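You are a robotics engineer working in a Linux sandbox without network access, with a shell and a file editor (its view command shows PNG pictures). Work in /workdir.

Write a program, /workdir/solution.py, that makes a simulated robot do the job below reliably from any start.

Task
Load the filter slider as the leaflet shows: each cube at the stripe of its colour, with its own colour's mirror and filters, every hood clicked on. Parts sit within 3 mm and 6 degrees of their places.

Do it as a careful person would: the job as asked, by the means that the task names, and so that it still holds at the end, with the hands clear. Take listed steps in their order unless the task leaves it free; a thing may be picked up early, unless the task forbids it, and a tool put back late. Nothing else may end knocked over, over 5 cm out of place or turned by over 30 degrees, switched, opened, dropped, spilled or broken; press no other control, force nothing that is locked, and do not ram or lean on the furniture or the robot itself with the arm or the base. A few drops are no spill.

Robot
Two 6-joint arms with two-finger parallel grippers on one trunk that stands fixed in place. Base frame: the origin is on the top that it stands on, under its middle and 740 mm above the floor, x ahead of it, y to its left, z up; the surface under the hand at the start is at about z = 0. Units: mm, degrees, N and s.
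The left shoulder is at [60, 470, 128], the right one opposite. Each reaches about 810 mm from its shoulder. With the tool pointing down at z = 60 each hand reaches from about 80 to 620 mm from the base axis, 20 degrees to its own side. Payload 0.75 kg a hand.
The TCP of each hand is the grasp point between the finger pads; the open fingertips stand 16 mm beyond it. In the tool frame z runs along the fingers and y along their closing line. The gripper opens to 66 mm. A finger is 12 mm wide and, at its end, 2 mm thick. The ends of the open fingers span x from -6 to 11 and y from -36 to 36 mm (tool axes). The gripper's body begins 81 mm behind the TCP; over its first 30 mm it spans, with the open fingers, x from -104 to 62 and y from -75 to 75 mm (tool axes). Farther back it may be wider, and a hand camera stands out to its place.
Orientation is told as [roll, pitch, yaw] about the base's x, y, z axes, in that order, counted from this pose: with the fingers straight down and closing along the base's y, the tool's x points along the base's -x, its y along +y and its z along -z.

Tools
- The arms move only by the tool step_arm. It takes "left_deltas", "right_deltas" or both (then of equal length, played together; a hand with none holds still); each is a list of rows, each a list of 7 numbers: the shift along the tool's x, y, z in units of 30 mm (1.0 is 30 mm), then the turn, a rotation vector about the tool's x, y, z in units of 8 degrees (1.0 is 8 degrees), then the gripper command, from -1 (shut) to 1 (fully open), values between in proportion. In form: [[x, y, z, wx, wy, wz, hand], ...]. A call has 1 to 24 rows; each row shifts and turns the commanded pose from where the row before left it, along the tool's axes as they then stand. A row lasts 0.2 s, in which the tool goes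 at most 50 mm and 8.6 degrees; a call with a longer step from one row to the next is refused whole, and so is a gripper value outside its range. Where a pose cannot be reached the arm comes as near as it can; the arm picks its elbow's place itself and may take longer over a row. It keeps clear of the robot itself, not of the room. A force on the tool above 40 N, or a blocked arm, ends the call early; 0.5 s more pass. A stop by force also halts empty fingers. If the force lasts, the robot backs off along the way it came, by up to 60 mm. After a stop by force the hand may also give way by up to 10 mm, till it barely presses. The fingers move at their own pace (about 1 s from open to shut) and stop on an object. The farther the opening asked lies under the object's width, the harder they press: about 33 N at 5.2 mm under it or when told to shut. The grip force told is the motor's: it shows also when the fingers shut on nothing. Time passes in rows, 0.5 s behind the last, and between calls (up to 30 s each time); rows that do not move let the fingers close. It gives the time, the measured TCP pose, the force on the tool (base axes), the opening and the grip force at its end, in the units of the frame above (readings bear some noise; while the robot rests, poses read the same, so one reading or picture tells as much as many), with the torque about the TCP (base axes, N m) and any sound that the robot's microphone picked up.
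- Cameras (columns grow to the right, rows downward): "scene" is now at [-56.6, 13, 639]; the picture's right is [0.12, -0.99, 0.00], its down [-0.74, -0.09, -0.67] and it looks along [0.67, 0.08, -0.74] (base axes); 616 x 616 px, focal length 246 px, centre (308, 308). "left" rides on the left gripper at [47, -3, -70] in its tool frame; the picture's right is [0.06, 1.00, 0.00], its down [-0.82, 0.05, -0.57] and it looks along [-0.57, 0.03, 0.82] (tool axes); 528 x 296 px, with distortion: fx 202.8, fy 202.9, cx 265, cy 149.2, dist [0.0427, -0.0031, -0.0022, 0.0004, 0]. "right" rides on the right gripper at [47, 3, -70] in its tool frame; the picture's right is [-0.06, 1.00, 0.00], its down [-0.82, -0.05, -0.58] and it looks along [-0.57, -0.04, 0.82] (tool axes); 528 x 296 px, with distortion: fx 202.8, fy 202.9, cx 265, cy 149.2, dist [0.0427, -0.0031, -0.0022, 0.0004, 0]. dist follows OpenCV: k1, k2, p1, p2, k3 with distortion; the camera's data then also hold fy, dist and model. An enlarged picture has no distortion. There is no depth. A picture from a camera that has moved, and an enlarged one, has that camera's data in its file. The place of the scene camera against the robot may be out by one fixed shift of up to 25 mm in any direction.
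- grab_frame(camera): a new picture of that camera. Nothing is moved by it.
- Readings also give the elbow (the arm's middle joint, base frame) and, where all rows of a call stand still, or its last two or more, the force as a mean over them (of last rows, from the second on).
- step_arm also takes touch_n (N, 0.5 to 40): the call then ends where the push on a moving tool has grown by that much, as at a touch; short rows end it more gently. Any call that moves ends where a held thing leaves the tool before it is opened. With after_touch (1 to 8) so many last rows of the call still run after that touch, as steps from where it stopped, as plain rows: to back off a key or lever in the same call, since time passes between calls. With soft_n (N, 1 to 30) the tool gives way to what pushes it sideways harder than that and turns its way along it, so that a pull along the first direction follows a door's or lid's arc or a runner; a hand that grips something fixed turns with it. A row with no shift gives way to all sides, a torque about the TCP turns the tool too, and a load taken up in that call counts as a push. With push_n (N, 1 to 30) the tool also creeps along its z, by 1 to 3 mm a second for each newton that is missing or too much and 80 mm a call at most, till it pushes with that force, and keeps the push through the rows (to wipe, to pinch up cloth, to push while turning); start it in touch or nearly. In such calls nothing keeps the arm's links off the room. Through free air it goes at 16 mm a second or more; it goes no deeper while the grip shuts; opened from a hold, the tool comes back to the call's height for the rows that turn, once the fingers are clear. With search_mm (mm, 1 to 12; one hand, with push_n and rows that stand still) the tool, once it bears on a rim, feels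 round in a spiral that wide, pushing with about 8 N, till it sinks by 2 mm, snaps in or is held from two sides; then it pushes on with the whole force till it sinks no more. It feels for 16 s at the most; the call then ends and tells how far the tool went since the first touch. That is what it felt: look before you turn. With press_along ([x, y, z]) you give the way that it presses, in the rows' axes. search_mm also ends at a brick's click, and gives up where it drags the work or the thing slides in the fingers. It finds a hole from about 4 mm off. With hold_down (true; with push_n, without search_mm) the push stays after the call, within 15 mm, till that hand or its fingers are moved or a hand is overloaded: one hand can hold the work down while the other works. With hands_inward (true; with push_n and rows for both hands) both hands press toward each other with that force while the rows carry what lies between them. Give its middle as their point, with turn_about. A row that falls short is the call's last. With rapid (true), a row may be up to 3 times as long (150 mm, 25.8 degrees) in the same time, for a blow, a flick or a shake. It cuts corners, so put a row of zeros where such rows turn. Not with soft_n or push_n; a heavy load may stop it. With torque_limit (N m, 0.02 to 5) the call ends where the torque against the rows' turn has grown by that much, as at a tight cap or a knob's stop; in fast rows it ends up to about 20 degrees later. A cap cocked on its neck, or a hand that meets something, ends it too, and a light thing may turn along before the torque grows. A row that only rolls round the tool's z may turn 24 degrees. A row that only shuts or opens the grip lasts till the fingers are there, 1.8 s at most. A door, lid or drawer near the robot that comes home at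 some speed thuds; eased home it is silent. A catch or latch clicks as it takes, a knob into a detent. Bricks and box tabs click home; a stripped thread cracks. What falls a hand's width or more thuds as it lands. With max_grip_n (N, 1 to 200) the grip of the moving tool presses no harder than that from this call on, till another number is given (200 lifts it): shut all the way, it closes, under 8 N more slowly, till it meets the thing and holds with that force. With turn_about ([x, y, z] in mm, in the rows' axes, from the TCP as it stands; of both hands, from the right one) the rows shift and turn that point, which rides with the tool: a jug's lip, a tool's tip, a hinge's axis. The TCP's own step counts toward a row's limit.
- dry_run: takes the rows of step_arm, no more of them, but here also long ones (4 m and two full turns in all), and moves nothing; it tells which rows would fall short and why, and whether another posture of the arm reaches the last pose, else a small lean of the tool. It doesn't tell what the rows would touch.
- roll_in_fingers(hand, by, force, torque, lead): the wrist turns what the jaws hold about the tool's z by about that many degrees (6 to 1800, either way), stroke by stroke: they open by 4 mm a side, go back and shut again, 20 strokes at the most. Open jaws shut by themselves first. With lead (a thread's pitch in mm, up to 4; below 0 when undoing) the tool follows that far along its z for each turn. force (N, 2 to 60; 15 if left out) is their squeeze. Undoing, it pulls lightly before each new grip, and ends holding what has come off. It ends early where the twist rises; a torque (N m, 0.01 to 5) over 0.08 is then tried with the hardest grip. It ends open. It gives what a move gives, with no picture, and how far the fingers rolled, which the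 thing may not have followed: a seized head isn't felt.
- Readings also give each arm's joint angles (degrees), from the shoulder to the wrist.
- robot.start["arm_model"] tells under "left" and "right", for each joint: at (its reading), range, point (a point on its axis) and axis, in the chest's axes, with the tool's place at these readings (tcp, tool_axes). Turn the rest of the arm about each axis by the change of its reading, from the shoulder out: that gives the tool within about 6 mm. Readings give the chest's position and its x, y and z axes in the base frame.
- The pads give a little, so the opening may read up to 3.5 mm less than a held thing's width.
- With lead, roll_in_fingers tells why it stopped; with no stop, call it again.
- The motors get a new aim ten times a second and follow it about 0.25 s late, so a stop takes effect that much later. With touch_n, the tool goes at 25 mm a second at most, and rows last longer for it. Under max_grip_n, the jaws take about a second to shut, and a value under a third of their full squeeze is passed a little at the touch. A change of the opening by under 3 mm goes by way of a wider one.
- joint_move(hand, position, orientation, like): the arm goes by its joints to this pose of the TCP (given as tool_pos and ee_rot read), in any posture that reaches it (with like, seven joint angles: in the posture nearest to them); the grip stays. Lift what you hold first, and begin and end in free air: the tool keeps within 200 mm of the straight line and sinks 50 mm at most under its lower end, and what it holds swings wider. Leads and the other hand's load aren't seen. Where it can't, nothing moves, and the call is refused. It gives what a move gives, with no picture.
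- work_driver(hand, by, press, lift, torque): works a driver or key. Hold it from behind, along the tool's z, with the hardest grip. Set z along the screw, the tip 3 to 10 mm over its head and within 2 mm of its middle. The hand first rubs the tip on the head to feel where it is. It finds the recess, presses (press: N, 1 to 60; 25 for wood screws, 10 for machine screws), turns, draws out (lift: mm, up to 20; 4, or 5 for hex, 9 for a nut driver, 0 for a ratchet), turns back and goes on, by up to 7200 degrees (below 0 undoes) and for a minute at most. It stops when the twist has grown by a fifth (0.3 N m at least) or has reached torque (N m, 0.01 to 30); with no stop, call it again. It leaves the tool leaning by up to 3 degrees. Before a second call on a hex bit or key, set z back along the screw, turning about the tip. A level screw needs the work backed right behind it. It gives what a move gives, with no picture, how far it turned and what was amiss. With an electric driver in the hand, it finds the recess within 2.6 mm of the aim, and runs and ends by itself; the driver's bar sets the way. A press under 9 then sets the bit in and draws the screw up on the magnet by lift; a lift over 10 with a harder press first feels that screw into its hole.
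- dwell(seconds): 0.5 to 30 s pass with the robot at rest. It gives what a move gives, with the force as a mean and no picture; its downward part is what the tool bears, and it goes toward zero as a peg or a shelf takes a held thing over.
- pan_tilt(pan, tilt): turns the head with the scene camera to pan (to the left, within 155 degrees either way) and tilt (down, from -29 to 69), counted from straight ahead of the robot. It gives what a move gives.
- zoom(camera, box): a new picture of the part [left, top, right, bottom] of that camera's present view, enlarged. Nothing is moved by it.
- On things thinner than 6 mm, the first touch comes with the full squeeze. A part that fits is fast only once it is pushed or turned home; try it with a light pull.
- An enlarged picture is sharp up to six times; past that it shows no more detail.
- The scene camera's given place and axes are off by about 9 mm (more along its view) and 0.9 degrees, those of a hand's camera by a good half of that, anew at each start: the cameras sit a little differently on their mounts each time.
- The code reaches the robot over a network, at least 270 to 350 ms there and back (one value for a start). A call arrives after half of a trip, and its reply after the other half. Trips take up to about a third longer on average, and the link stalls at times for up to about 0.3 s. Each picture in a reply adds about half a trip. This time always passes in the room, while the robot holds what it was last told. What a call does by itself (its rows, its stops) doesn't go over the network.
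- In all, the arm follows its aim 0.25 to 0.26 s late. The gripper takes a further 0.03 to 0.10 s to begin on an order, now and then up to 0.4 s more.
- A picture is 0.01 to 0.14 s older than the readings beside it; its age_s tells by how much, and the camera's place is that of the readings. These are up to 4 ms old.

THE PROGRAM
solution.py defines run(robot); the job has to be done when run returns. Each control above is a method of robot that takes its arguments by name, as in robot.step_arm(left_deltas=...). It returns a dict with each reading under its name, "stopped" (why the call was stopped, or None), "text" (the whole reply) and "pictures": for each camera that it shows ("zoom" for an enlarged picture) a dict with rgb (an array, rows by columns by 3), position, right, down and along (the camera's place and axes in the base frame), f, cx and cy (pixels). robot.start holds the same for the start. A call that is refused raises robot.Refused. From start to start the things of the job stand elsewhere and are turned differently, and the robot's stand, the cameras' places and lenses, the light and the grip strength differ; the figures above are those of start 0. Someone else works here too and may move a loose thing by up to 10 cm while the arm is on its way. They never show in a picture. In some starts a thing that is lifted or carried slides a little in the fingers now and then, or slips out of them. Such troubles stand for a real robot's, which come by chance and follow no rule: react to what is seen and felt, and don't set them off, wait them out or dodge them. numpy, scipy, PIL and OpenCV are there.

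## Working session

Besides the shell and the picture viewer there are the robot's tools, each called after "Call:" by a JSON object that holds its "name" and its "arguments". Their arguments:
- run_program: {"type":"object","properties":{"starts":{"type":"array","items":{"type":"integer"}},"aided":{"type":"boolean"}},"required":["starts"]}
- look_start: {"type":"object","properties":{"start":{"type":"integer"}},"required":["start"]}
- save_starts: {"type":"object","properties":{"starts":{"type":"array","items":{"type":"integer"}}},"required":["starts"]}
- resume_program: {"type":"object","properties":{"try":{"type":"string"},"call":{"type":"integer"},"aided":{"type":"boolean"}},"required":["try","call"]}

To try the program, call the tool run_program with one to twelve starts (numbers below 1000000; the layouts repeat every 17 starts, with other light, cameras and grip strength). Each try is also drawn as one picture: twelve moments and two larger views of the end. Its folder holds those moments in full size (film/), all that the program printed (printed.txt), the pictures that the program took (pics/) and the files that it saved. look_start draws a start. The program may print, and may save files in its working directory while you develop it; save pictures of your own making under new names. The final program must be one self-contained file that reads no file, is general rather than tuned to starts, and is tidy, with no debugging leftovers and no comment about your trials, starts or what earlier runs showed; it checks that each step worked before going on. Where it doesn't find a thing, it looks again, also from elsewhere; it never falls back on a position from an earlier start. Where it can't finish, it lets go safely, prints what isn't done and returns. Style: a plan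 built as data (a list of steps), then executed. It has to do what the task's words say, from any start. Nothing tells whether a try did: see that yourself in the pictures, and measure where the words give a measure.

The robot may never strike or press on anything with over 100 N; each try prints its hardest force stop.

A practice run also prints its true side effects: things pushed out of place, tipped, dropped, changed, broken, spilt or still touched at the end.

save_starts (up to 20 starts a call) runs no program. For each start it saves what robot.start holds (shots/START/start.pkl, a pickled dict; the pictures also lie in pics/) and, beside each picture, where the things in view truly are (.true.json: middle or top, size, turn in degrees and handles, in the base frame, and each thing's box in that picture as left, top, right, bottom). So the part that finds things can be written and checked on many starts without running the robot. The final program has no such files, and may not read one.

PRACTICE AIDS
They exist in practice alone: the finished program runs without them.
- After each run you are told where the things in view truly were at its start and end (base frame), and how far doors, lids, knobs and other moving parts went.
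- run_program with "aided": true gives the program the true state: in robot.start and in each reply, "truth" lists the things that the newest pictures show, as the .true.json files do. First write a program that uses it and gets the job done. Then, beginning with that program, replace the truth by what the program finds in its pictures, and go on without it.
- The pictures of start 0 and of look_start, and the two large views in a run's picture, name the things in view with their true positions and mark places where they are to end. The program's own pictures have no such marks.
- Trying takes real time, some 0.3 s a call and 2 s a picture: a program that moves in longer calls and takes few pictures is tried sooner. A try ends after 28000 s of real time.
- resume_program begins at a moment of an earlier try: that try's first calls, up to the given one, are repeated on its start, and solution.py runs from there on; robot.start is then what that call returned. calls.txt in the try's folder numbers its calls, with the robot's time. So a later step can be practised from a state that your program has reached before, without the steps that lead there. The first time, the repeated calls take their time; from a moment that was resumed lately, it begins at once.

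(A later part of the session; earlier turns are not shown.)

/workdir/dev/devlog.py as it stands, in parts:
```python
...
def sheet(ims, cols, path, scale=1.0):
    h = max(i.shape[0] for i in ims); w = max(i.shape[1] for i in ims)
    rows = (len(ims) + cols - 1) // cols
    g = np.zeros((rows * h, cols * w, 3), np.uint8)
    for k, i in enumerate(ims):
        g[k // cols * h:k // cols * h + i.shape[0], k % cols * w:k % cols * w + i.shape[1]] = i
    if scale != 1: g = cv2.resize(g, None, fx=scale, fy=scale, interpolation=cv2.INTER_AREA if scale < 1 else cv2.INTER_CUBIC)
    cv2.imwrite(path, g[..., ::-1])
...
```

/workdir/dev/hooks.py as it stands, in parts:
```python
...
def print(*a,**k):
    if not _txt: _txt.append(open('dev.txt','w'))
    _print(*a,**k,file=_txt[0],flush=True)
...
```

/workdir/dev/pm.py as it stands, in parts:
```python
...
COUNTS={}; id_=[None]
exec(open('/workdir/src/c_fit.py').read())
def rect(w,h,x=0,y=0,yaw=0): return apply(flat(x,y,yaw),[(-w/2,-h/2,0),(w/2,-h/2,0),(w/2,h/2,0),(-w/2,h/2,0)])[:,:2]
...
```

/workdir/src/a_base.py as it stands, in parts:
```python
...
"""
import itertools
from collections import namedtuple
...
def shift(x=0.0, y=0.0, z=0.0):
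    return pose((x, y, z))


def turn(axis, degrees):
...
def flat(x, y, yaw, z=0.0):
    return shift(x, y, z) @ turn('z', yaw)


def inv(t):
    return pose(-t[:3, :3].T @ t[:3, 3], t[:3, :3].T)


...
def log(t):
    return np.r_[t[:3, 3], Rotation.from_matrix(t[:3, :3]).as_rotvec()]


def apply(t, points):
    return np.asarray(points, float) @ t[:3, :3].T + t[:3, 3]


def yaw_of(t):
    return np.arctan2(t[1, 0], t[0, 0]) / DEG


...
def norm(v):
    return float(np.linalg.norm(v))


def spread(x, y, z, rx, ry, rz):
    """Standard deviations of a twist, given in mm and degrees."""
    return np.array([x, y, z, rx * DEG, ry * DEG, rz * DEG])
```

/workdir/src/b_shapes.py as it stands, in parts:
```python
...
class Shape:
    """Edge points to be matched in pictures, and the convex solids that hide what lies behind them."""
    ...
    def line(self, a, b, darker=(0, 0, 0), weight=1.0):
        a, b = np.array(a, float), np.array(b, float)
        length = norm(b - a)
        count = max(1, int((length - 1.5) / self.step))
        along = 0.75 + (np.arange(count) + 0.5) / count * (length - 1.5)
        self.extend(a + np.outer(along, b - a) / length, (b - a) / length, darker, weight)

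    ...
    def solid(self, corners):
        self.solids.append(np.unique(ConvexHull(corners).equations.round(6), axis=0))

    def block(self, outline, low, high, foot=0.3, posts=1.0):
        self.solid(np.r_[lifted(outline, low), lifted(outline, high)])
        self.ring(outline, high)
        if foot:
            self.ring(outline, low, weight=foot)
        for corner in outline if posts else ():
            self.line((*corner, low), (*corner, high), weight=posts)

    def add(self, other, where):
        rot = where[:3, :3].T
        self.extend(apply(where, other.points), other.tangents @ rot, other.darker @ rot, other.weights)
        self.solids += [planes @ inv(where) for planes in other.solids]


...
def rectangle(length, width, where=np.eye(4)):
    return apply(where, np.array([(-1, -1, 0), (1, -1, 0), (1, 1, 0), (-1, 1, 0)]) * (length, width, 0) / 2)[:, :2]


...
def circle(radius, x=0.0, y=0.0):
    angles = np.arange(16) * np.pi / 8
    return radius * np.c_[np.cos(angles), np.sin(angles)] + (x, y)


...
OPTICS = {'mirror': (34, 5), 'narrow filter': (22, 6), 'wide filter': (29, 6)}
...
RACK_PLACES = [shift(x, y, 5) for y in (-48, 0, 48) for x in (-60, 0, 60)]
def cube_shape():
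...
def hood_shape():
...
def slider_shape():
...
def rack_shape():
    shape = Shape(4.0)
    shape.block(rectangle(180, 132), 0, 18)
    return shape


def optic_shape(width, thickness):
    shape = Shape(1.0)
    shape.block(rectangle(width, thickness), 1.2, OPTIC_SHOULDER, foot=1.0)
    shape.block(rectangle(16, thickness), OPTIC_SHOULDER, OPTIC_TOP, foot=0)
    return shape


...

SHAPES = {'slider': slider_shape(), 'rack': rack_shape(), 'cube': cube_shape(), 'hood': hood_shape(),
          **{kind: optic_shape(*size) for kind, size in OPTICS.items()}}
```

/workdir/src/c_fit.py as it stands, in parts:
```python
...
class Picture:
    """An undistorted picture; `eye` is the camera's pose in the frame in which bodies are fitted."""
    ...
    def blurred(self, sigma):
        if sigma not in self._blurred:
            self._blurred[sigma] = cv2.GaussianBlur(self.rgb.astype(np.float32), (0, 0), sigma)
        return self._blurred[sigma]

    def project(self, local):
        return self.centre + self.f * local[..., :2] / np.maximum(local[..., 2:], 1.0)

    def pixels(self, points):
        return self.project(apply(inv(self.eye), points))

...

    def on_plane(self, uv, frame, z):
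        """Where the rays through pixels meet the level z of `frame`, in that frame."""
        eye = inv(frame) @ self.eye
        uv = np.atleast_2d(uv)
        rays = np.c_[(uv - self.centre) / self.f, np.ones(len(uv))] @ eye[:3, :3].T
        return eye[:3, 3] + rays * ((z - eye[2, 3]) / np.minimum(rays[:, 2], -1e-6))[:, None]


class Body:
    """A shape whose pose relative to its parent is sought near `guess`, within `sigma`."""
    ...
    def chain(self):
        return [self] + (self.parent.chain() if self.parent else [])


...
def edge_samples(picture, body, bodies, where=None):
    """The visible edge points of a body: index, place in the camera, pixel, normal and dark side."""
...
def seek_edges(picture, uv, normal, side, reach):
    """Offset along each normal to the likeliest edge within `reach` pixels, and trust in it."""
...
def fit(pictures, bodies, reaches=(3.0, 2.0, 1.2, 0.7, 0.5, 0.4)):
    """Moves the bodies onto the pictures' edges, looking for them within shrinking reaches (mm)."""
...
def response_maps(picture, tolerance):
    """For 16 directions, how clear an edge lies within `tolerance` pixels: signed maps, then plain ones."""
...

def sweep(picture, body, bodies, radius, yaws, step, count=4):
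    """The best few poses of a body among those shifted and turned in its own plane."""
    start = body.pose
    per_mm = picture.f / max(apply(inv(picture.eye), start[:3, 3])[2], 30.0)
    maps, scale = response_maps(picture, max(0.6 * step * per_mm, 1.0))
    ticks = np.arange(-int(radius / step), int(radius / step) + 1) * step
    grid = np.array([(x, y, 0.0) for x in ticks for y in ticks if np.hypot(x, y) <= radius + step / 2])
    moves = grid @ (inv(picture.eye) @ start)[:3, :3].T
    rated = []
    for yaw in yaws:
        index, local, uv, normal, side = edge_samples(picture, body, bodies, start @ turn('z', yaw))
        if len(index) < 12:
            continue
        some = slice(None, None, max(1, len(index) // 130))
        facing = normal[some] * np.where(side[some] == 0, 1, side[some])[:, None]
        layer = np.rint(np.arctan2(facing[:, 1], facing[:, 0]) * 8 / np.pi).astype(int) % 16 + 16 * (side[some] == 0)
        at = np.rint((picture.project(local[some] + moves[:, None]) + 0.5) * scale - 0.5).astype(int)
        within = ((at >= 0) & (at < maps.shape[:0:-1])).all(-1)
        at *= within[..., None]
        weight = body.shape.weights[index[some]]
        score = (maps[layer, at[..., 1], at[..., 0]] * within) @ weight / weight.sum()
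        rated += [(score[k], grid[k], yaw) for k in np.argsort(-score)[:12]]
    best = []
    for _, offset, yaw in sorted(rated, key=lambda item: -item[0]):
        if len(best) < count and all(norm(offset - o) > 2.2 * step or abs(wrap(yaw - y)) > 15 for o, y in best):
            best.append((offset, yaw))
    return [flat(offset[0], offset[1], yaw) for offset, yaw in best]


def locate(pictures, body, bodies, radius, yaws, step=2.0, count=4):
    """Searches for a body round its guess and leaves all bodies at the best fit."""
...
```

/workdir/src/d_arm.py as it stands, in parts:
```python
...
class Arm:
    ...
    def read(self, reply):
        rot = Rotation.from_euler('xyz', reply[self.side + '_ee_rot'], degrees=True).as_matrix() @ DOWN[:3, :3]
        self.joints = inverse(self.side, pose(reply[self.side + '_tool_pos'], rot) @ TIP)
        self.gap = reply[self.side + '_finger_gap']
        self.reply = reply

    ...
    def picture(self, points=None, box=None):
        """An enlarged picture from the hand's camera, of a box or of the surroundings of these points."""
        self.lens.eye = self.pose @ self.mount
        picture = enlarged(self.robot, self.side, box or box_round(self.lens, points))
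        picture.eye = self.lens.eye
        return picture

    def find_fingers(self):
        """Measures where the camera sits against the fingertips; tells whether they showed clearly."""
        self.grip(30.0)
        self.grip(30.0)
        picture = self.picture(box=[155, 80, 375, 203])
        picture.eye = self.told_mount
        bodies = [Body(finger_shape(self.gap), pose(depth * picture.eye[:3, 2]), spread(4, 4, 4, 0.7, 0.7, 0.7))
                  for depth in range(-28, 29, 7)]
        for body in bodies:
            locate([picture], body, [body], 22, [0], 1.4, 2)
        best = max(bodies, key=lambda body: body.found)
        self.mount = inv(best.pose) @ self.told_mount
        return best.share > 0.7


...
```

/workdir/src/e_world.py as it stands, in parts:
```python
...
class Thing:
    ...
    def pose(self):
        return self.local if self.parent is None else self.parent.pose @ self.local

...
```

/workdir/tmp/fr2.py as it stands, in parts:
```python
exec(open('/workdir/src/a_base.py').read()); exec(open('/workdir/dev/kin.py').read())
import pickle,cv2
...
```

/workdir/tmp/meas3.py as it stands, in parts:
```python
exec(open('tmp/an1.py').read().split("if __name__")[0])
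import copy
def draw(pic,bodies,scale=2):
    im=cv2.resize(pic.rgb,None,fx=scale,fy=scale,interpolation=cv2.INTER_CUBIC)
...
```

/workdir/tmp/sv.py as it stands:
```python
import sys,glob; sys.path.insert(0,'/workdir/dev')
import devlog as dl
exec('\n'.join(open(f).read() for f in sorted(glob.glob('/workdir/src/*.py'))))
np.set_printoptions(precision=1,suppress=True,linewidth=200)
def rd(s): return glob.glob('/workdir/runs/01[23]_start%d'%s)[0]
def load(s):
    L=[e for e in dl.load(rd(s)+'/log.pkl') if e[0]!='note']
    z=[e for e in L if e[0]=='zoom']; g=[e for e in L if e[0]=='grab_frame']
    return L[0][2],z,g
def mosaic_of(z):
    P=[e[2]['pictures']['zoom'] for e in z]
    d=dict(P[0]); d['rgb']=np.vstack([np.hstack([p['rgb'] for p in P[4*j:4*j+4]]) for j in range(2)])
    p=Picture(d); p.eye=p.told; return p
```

View /workdir/tmp/a.png

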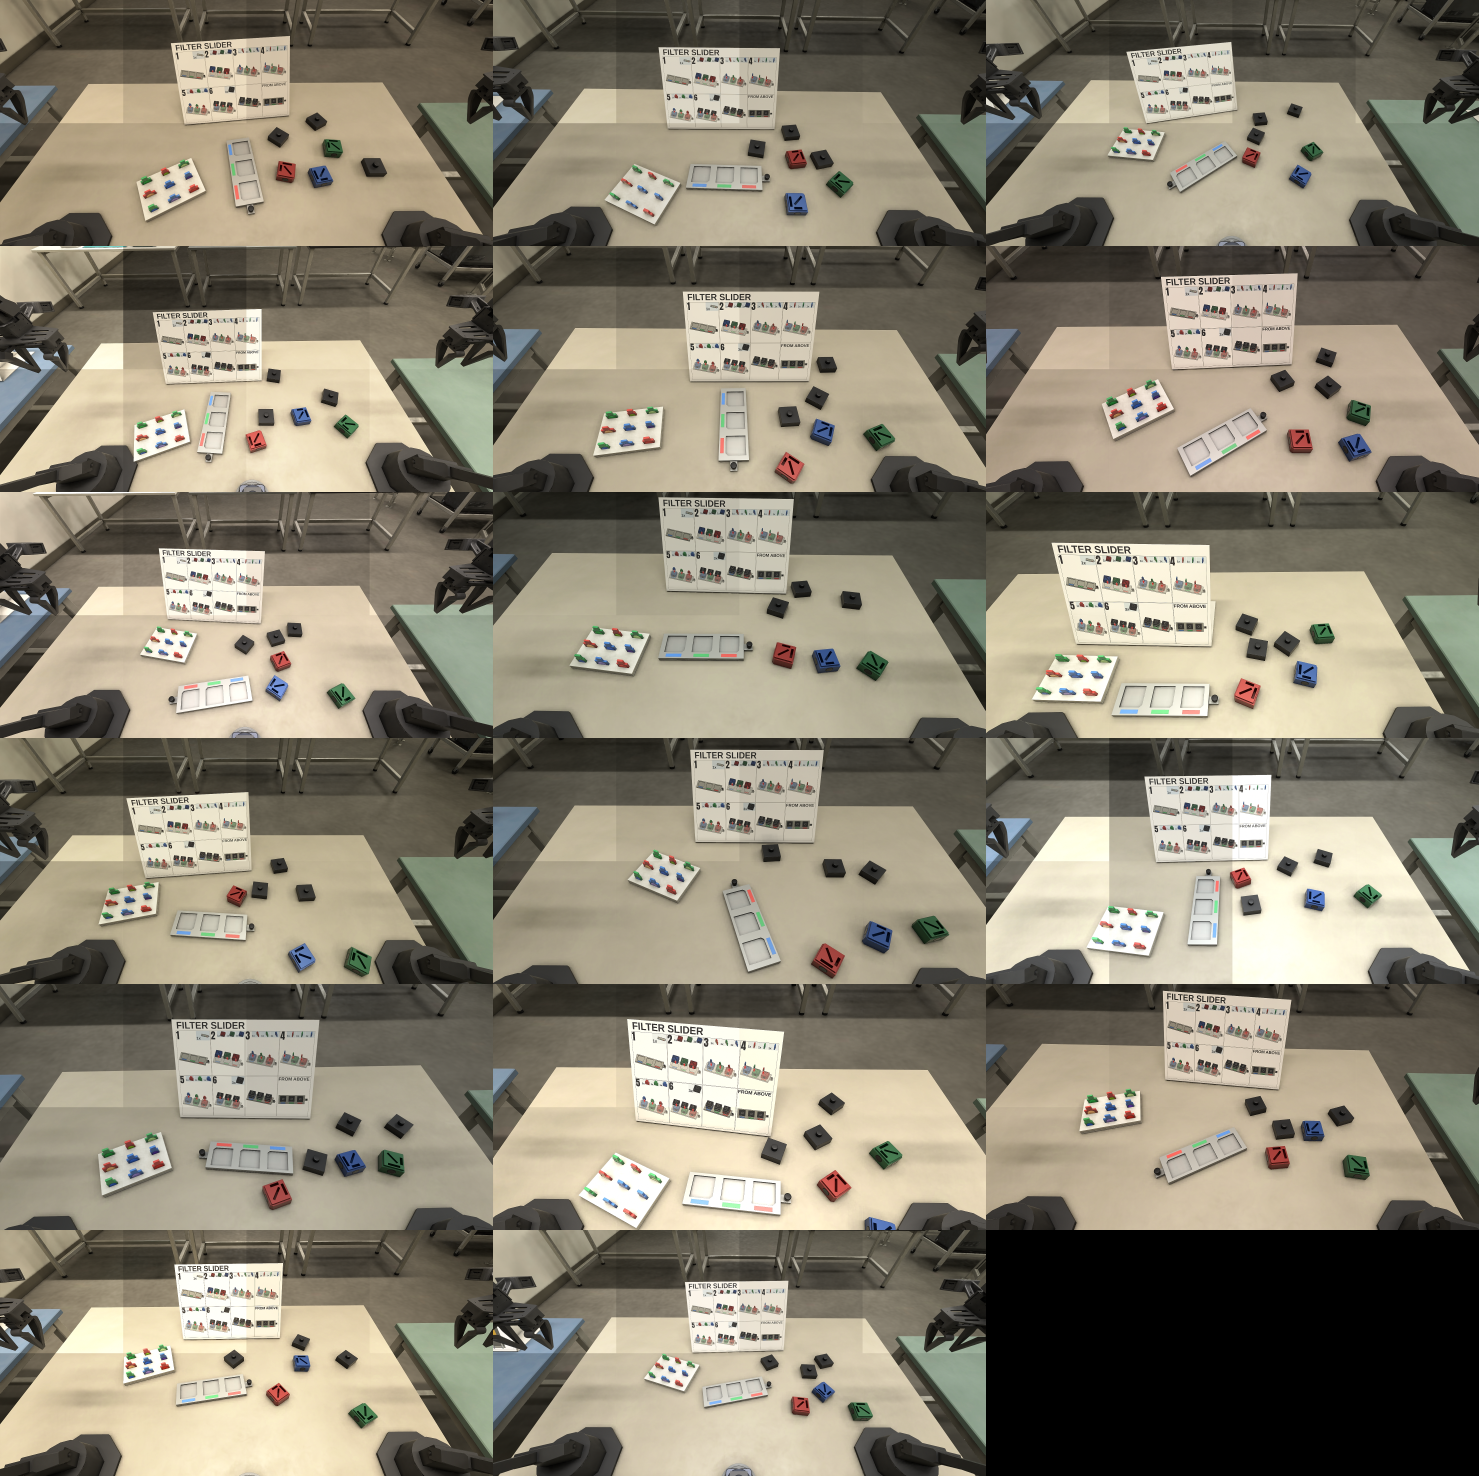

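```bash
cd /workdir && cat >> tmp/sv.py <<'E'
def tiles_eq(z,full):
    P=[e[2]['pictures']['zoom'] for e in z]; out=[]
    for e,p in zip(z,P):
        l,t,r,b=e[1]['box']; ref=full['rgb'][t:b,l:r].astype(float); sm=cv2.resize(p['rgb'],ref.shape[1::-1],interpolation=cv2.INTER_AREA).astype(float)
        ok=(ref.max(2)<245)&(sm.max(2)<245)&(sm.min(2)>20)
        out.append(np.clip(p['rgb']*np.median(ref[ok]/sm[ok]),0,255).astype(np.uint8))
    d=dict(P[0]); d['rgb']=np.vstack([np.hstack(out[4*j:4*j+4]) for j in range(2)])
    p=Picture(d); p.eye=p.told; return p
def draw(pic,bodies,scale=1):
    im=cv2.resize(pic.rgb,None,fx=scale,fy=scale,interpolation=cv2.INTER_CUBIC)
    for b in bodies:
        if not b.matched: continue
        i,l,uv,n,side=edge_samples(pic,b,bodies)
        if not len(i): continue
        off,tr=seek_edges(pic,uv,n,side,3)
        for p,o,t in zip(uv,off,tr):
            cv2.circle(im,tuple(np.rint(((p+.5)*scale-.5)*16).astype(int)),14,(255,255,0) if t>.25 and abs(o)<1.1 else (255,0,255),-1,cv2.LINE_AA,4)
    return im
E
python - <<'E'
exec(open('/workdir/tmp/sv.py').read())
ims=[]
for s,box in ((113,(620,120,1560,820)),(108,(270,200,1210,900))):
    st,z,g=load(s); m=tiles_eq(z,g[0][2]['pictures']['scene'])
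    ims.append(m.rgb[box[1]:box[3],box[0]:box[2]])
dl.sheet(ims,2,'/workdir/tmp/a.png',.9)
E
```

```text
(no output)
```

View /workdir/tmp/a.png

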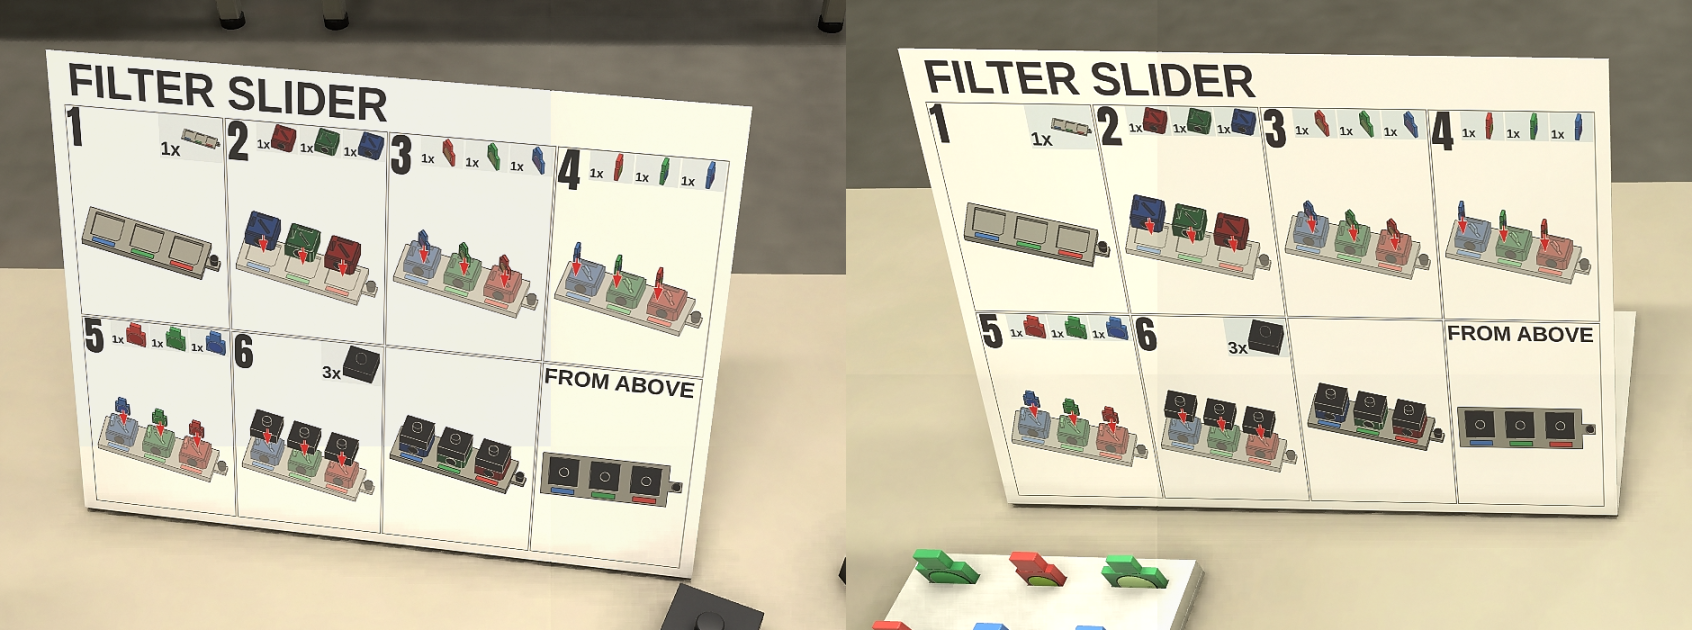

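```bash
cd /workdir && python - <<'E'
exec(open('/workdir/tmp/sv.py').read())
from scipy.optimize import least_squares
for s,off,C in ((113,(620,120),[(46,49),(752,107),(86,507),(691,577)]),(108,(270,200),[(52,48),(763,59),(163,503),(772,515)])):
    st,z,g=load(s); m=tiles_eq(z,g[0][2]['pictures']['scene']); tr=g[0][2]['truth']
    table=Body(None,np.eye(4),spread(20,20,20,1,1,1)); bs=[]
    for t in tr:
        k={'filter slider':'slider','filter cube':'cube','light hood':'hood'}.get(t['name'])
        if not k: continue
        P=flat(t['centre'][0],t['centre'][1],t['yaw'])@shift(-13*(k=='slider'))
        b=Body(SHAPES[k],P,spread(5,5,5,1,1,3)); locate([m],b,[b],40,[0],3); 
        bs.append((P,b))
    d=np.median([b.pose[:3,3]-P[:3,3] for P,b in bs],0); table.local=table.guess=pose(d)
    bb=[Body(b.shape,P,spread(.5,.5,.01,.01,.01,.5),table) for P,b in bs]
    fit([m],[table]+bb,(8,6,4,3,2,1.5,1,.7)); print([round(b.share,2) for b in bb],log(table.pose)*[1,1,1,57,57,57])
    m.eye=inv(table.pose)@m.eye
    uv=np.array(C)/.9+off
    def res(x):
        P=flat(*x[:3]); w,h,l=x[3:]
        pts=apply(P,[(l,w/2,h),(l,-w/2,h),(0,w/2,2),(0,-w/2,2)])
        return (m.pixels(pts)-uv).ravel()
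    r=least_squares(res,[450,0,0,370,266,50]); print(r.x,r.fun)
print([t['name'] for t in tr])
E
```

```text
[np.float64(1.0), np.float64(0.85), np.float64(0.97), np.float64(0.97), np.float64(0.97), np.float64(0.92), np.float64(0.95)] [ 1.6 -0.6 -4.8 -0.  -0.7 -0.5]
[384.  119.7  -7.5 422.3 264.3 149.9] [-0.1  0.6 -0.3 -0.6  0.1 -0.7  0.3  0.7]
[np.float64(0.99), np.float64(0.98), np.float64(0.98), np.float64(0.9), np.float64(1.0), np.float64(0.98), np.float64(0.99)] [-15.4   0.4   3.6   0.2  -0.3   1. ]
[363.2 269.7  -2.1 422.2 264.  150.1] [-0.   0.1  0.  -0.1  0.  -0.1 -0.   0.1]
['filter slider', 'filter cube', 'mirror', 'narrow filter', 'wide filter', 'filter cube', 'mirror', 'narrow filter', 'wide filter', 'filter cube', 'mirror', 'narrow filter', 'wide filter', 'light hood', 'light hood', 'light hood']
```

```bash
cd /workdir && cp -r src tmp/src_v1 && python - <<'E'
import re
p='src/c_fit.py'; s=open(p).read()
i=s.index('def sweep(')
s=s[:i]+'''def disc(radius, step):
    ticks = np.arange(-int(radius / step), int(radius / step) + 1) * step
    return np.array([(x, y, 0.0) for x in ticks for y in ticks if np.hypot(x, y) <= radius + step / 2])


def steps_within(limit, step):
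    return np.arange(-int(limit / step), int(limit / step) + 1) * step


def sweep(picture, body, bodies, moves, variants, step, count):
    """The best few poses of a body among all its variants, each shifted by all the moves (in its own axes)."""
    start = body.pose
    per_mm = picture.f / max(apply(inv(picture.eye), start[:3, 3])[2], 30.0)
    maps, scale = response_maps(picture, max(0.6 * step * per_mm, 1.0))
    shifts = (moves @ (inv(picture.eye) @ start)[:3, :3].T).astype(np.float32)
    rated = []
    for variant in variants:
        index, local, uv, normal, side = edge_samples(picture, body, bodies, start @ variant)
        if len(index) < 12:
            continue
        some = slice(None, None, max(1, len(index) // 130))
        facing = normal[some] * np.where(side[some] == 0, 1, side[some])[:, None]
        layer = np.rint(np.arctan2(facing[:, 1], facing[:, 0]) * 8 / np.pi).astype(int) % 16 + 16 * (side[some] == 0)
        at = np.floor((picture.project(local[some] + shifts[:, None]) + 0.5) * scale).astype(int)
        within = ((at >= 0) & (at < maps.shape[:0:-1])).all(-1)
        at *= within[..., None]
        weight = body.shape.weights[index[some]]
        score = (maps[layer, at[..., 1], at[..., 0]] * within) @ weight / weight.sum()
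        rated += [(score[k], pose(moves[k]) @ variant) for k in np.argsort(-score)[:8]]
    best, apart = [], spread(2.2 * step, 2.2 * step, 4 * step, 15, 15, 15)
    for _, move in sorted(rated, key=lambda item: -item[0]):
        if len(best) < count and all(norm(log(inv(other) @ move) / apart) > 1 for other in best):
            best.append(move)
    return best


def locate(picture, body, bodies, moves, variants, step=2.0, count=4):
    """Searches for a body round its present pose and leaves all bodies at the best fit."""
    before, origin = [other.local for other in bodies], body.local
    best = (-np.inf, body.guess, [(local, 0.0, 0.0) for local in before])
    for move in sweep(picture, body, bodies, moves, variants, step, count):
        for other, local in zip(bodies, before):
            other.local = local
        body.guess = body.local = origin @ move
        fit([picture], bodies, (1.5 * step, step, 0.6 * step, 0.4 * step, 0.6, 0.4))
        merit = sum(other.found - 0.3 * other.seen for other in bodies if body in other.chain())
        if merit > best[0]:
            best = (merit, body.guess, [(other.local, other.seen, other.found) for other in bodies])
    body.guess = best[1]
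    for other, state in zip(bodies, best[2]):
        other.local, other.seen, other.found = state
'''
s=s.replace('''    def on_plane(self, uv, frame, z):
        """Where the rays through pixels meet the level z of `frame`, in that frame."""
        eye = inv(frame) @ self.eye
        uv = np.atleast_2d(uv)
        rays = np.c_[(uv - self.centre) / self.f, np.ones(len(uv))] @ eye[:3, :3].T
        return eye[:3, 3] + rays * ((z - eye[2, 3]) / np.minimum(rays[:, 2], -1e-6))[:, None]
''','''    def part(self, points):
        """The part of the picture that shows these points."""
        uv = self.pixels(points)
        low = np.clip(uv.min(0), 0, self.size - 16).astype(int)
        high = np.clip(uv.max(0), low + 16, self.size).astype(int)
        part = copy.copy(self)
        part.rgb, part.size, part.centre = self.rgb[low[1]:high[1], low[0]:high[0]], high - low, self.centre - low
        part._blurred = {}
        return part

    def colours(self, points):
        """The colours at points in space; those outside the picture come out white."""
        uv = self.pixels(points).astype(np.float32).reshape(-1, points.shape[-2], 2)
        return cv2.remap(self.blurred(0.7), uv, None, cv2.INTER_LINEAR, borderValue=(255,) * 3).reshape(points.shape)
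''')
open(p,'w').write(s)
p='src/a_base.py'; s=open(p).read(); s=s.replace('import itertools','import copy\nimport itertools'); open(p,'w').write(s)
p='src/d_arm.py'; s=open(p).read()
s=s.replace("locate([picture], body, [body], 22, [0], 1.4, 2)","locate(picture, body, [body], disc(22, 1.4), [np.eye(4)], 1.4, 2)"); open(p,'w').write(s)
p='src/b_shapes.py'; s=open(p).read()
s=s.replace('''def optic_shape(''','''def leaflet_shape():
    """A board that leans back from its foot, which is the origin."""
    shape = Shape(6.0)
    foot, top, back = ([(x, y, z) for y in (-211, 211)] for x, z in ((0, 2), (150, 264), (165, 0)))
    shape.solid(foot + top + back)
    shape.line(*foot, (-1, 0, 0))
    shape.line(*top, (1, 0, 0))
    for low, high in zip(foot, top):
        shape.line(low, high)
    return shape


def optic_shape(''')
s=s.replace("SHAPES = {'slider': slider_shape(), 'rack': rack_shape(), 'cube': cube_shape(), 'hood': hood_shape(),\n          **{","SHAPES = {'slider': slider_shape(), 'rack': rack_shape(), 'leaflet': leaflet_shape(), 'cube': cube_shape(),\n          'hood': hood_shape(), **{")
open(p,'w').write(s)
E
cat > tmp/sv1.py <<'E'
exec(open('/workdir/tmp/sv.py').read())
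import time
ims=[]
for s in range(100,117):
    st,z,g=load(s); m=tiles_eq(z,g[0][2]['pictures']['scene']); tr=g[0][2]['truth']; out=[]; bs=[]
    rk=Shape(); rk.add(SHAPES['rack'],np.eye(4))
    for p in RACK_PLACES: 
        t=Shape(4.); t.block(rectangle(16,6),13,44,foot=0); rk.add(t,p)
    for k,shape,c,rad,ya in (('leaflet',SHAPES['leaflet'],(500,100),320,steps_within(24,3)),('slider',SHAPES['slider'],(270,80),230,np.arange(0,360,5)),('rack',rk,(320,320),260,np.arange(0,180,5))):
        t0=time.time(); b=Body(shape,flat(*c,0),spread(9,9,15,1,1,4)); locate(m,b,[b]+[Body(o.shape,o.pose,matched=False) for o in bs],disc(rad,7),[turn('z',y) for y in ya],7,6); bs.append(b)
        out.append('%s %.2f %s %.0f %.1fs'%(k,b.share,b.pose[:3,3],yaw_of(b.pose),time.time()-t0))
    op=[t for t in tr if t['name'] in OPTICS]; sl=tr[0]
    print(s,' | '.join(out),'TRUE',apply(flat(*sl['centre'][:2],sl['yaw']),(-13,0,0))[:2],sl['yaw'],np.mean([t['centre'] for t in op],0)[:2],op[0]['yaw'],flush=True)
E
python tmp/sv1.py
```

```text
100 leaflet 1.00 [500.2  34.5 -14.5] 7 8.3s | slider 1.00 [279.9  10.7 -14.3] -170 11.2s | rack 0.80 [214.7 234.9 -13.4] 119 10.9s TRUE [300.8  11.3] -170.0 [238.2 235.4] -61.0
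101 leaflet 1.00 [455.6  72.7 -13.9] 0 9.4s | slider 0.99 [246.4  47.5 -11.4] -91 9.9s | rack 0.78 [193.7 295.   -8.4] 68 8.5s TRUE [261.2  63. ] -91.0 [207.8 310. ] -112.0
102 leaflet 1.00 [515.  181.4  -4.3] 12 7.7s | slider 0.99 [263.4 103.2  -2.8] 126 8.9s | rack 0.76 [352.2 381.7  -1.1] 84 6.2s TRUE [285.6 102.5] 126.0 [373.3 381.8] -95.0
103 leaflet 0.60 [410.1 252.  -18.2] 3 7.9s | slider 1.00 [244.8 113.4 -30.3] 176 8.1s | rack 0.77 [190.6 299.3 -30.1] 111 6.5s TRUE [253.  129.1] 176.0 [201.  315.6] -70.0
104 leaflet 0.75 [414.8 -26.8   4.8] 1 6.6s | slider 1.00 [277.8  18.6 -24.7] -179 8.2s | rack 0.74 [244.8 323.2 -22.1] 98 6.9s TRUE [265.    0.5] -178.0 [232.8 305. ] -82.0
105 leaflet 1.00 [500.   -0.2 -21. ] 4 7.0s | slider 1.00 [230.   25.8 -24.5] -59 7.8s | rack 0.78 [329.9 286.9 -21.6] 122 6.6s TRUE [215.5  20.3] -60.0 [320.9 279.8] -59.0
106 leaflet 1.00 [447.3 146.8 -15.2] -4 7.8s | slider 1.00 [133.  105.4 -10.5] 99 8.9s | rack 0.75 [322.  304.2 -14.6] 79 7.4s TRUE [151.  102.2] 99.0 [339.6 303.3] -100.0
107 leaflet 1.00 [576.9  47.7   2.7] -2 7.3s | slider 1.00 [347.  107.7   1.3] -91 7.9s | rack 0.74 [333.5 366.9   0.2] 82 6.0s TRUE [354. 120.] -90.0 [337. 380.] -97.0
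108 leaflet 0.82 [346.3 276.2   4.9] -2 6.9s | slider 0.99 [171.6 182.6   5.1] -90 8.9s | rack 0.76 [230.7 427.6   6.2] 88 6.4s TRUE [190.2 179. ] -91.0 [254. 423.] -93.0
109 leaflet 1.00 [412.2 188.3  -9. ] 5 6.9s | slider 1.00 [199.6 119.1  -8.5] -94 7.3s | rack 0.76 [281.1 406.9  -8.8] 102 5.7s TRUE [209.9 129. ] -94.0 [291.6 418.2] -78.0
110 leaflet 1.00 [567.1 -55.4  -7.9] -1 6.8s | slider 0.99 [250.6 -26.1  -5.4] 17 8.2s | rack 0.76 [413.8 231.9  -6.4] 65 5.6s TRUE [275.6 -14. ] 18.0 [438.4 245.6] -114.0
111 leaflet 0.69 [671.6  54.    2.8] 3 6.7s | slider 0.93 [295.4  85.1 -28.1] -0 8.0s | rack 0.70 [218.3 309.3 -24.6] 83 5.6s TRUE [292.   80.2] -1.0 [218.6 306.4] -97.0
112 leaflet 1.00 [441.9   3.4 -16. ] -1 6.0s | slider 0.99 [293.4 -11.3 -14.9] 85 7.6s | rack 0.70 [280.7 312.3 -17.9] 115 5.4s TRUE [311.6 -18.9] 84.0 [304.9 304.7] -66.0
113 leaflet 1.00 [385.4 115.8   1.3] -8 6.4s | slider 1.00 [184.2  16.7  -2.4] -96 7.7s | rack 0.76 [196.5 291.1  -2.3] 65 5.0s TRUE [182.4  18.9] -96.0 [192.3 293. ] -114.0
114 leaflet 1.00 [591.3  40.  -10.6] -6 6.2s | slider 0.98 [301.4  82.5 -12.3] 117 7.4s | rack 0.76 [453.6 393.5  -4.1] 104 6.0s TRUE [290.9  72.4] 117.0 [443.1 384.3] -76.0
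115 leaflet 1.00 [570.8  63.7 -16.9] 1 6.0s | slider 0.99 [314.1 123.5 -15.7] -80 10.0s | rack 0.79 [425.7 377.4 -17.4] 110 7.0s TRUE [316.  129.8] -81.0 [429.9 384.1] -71.0
116 leaflet 1.00 [498.4   6.5 -20.5] 2 6.5s | slider 0.99 [287.7  18.6 -17.5] -78 11.0s | rack 0.74 [372.4 275.2 -16.1] 72 6.8s TRUE [297.3  15.7] -78.0 [384.6 272. ] -108.0
```

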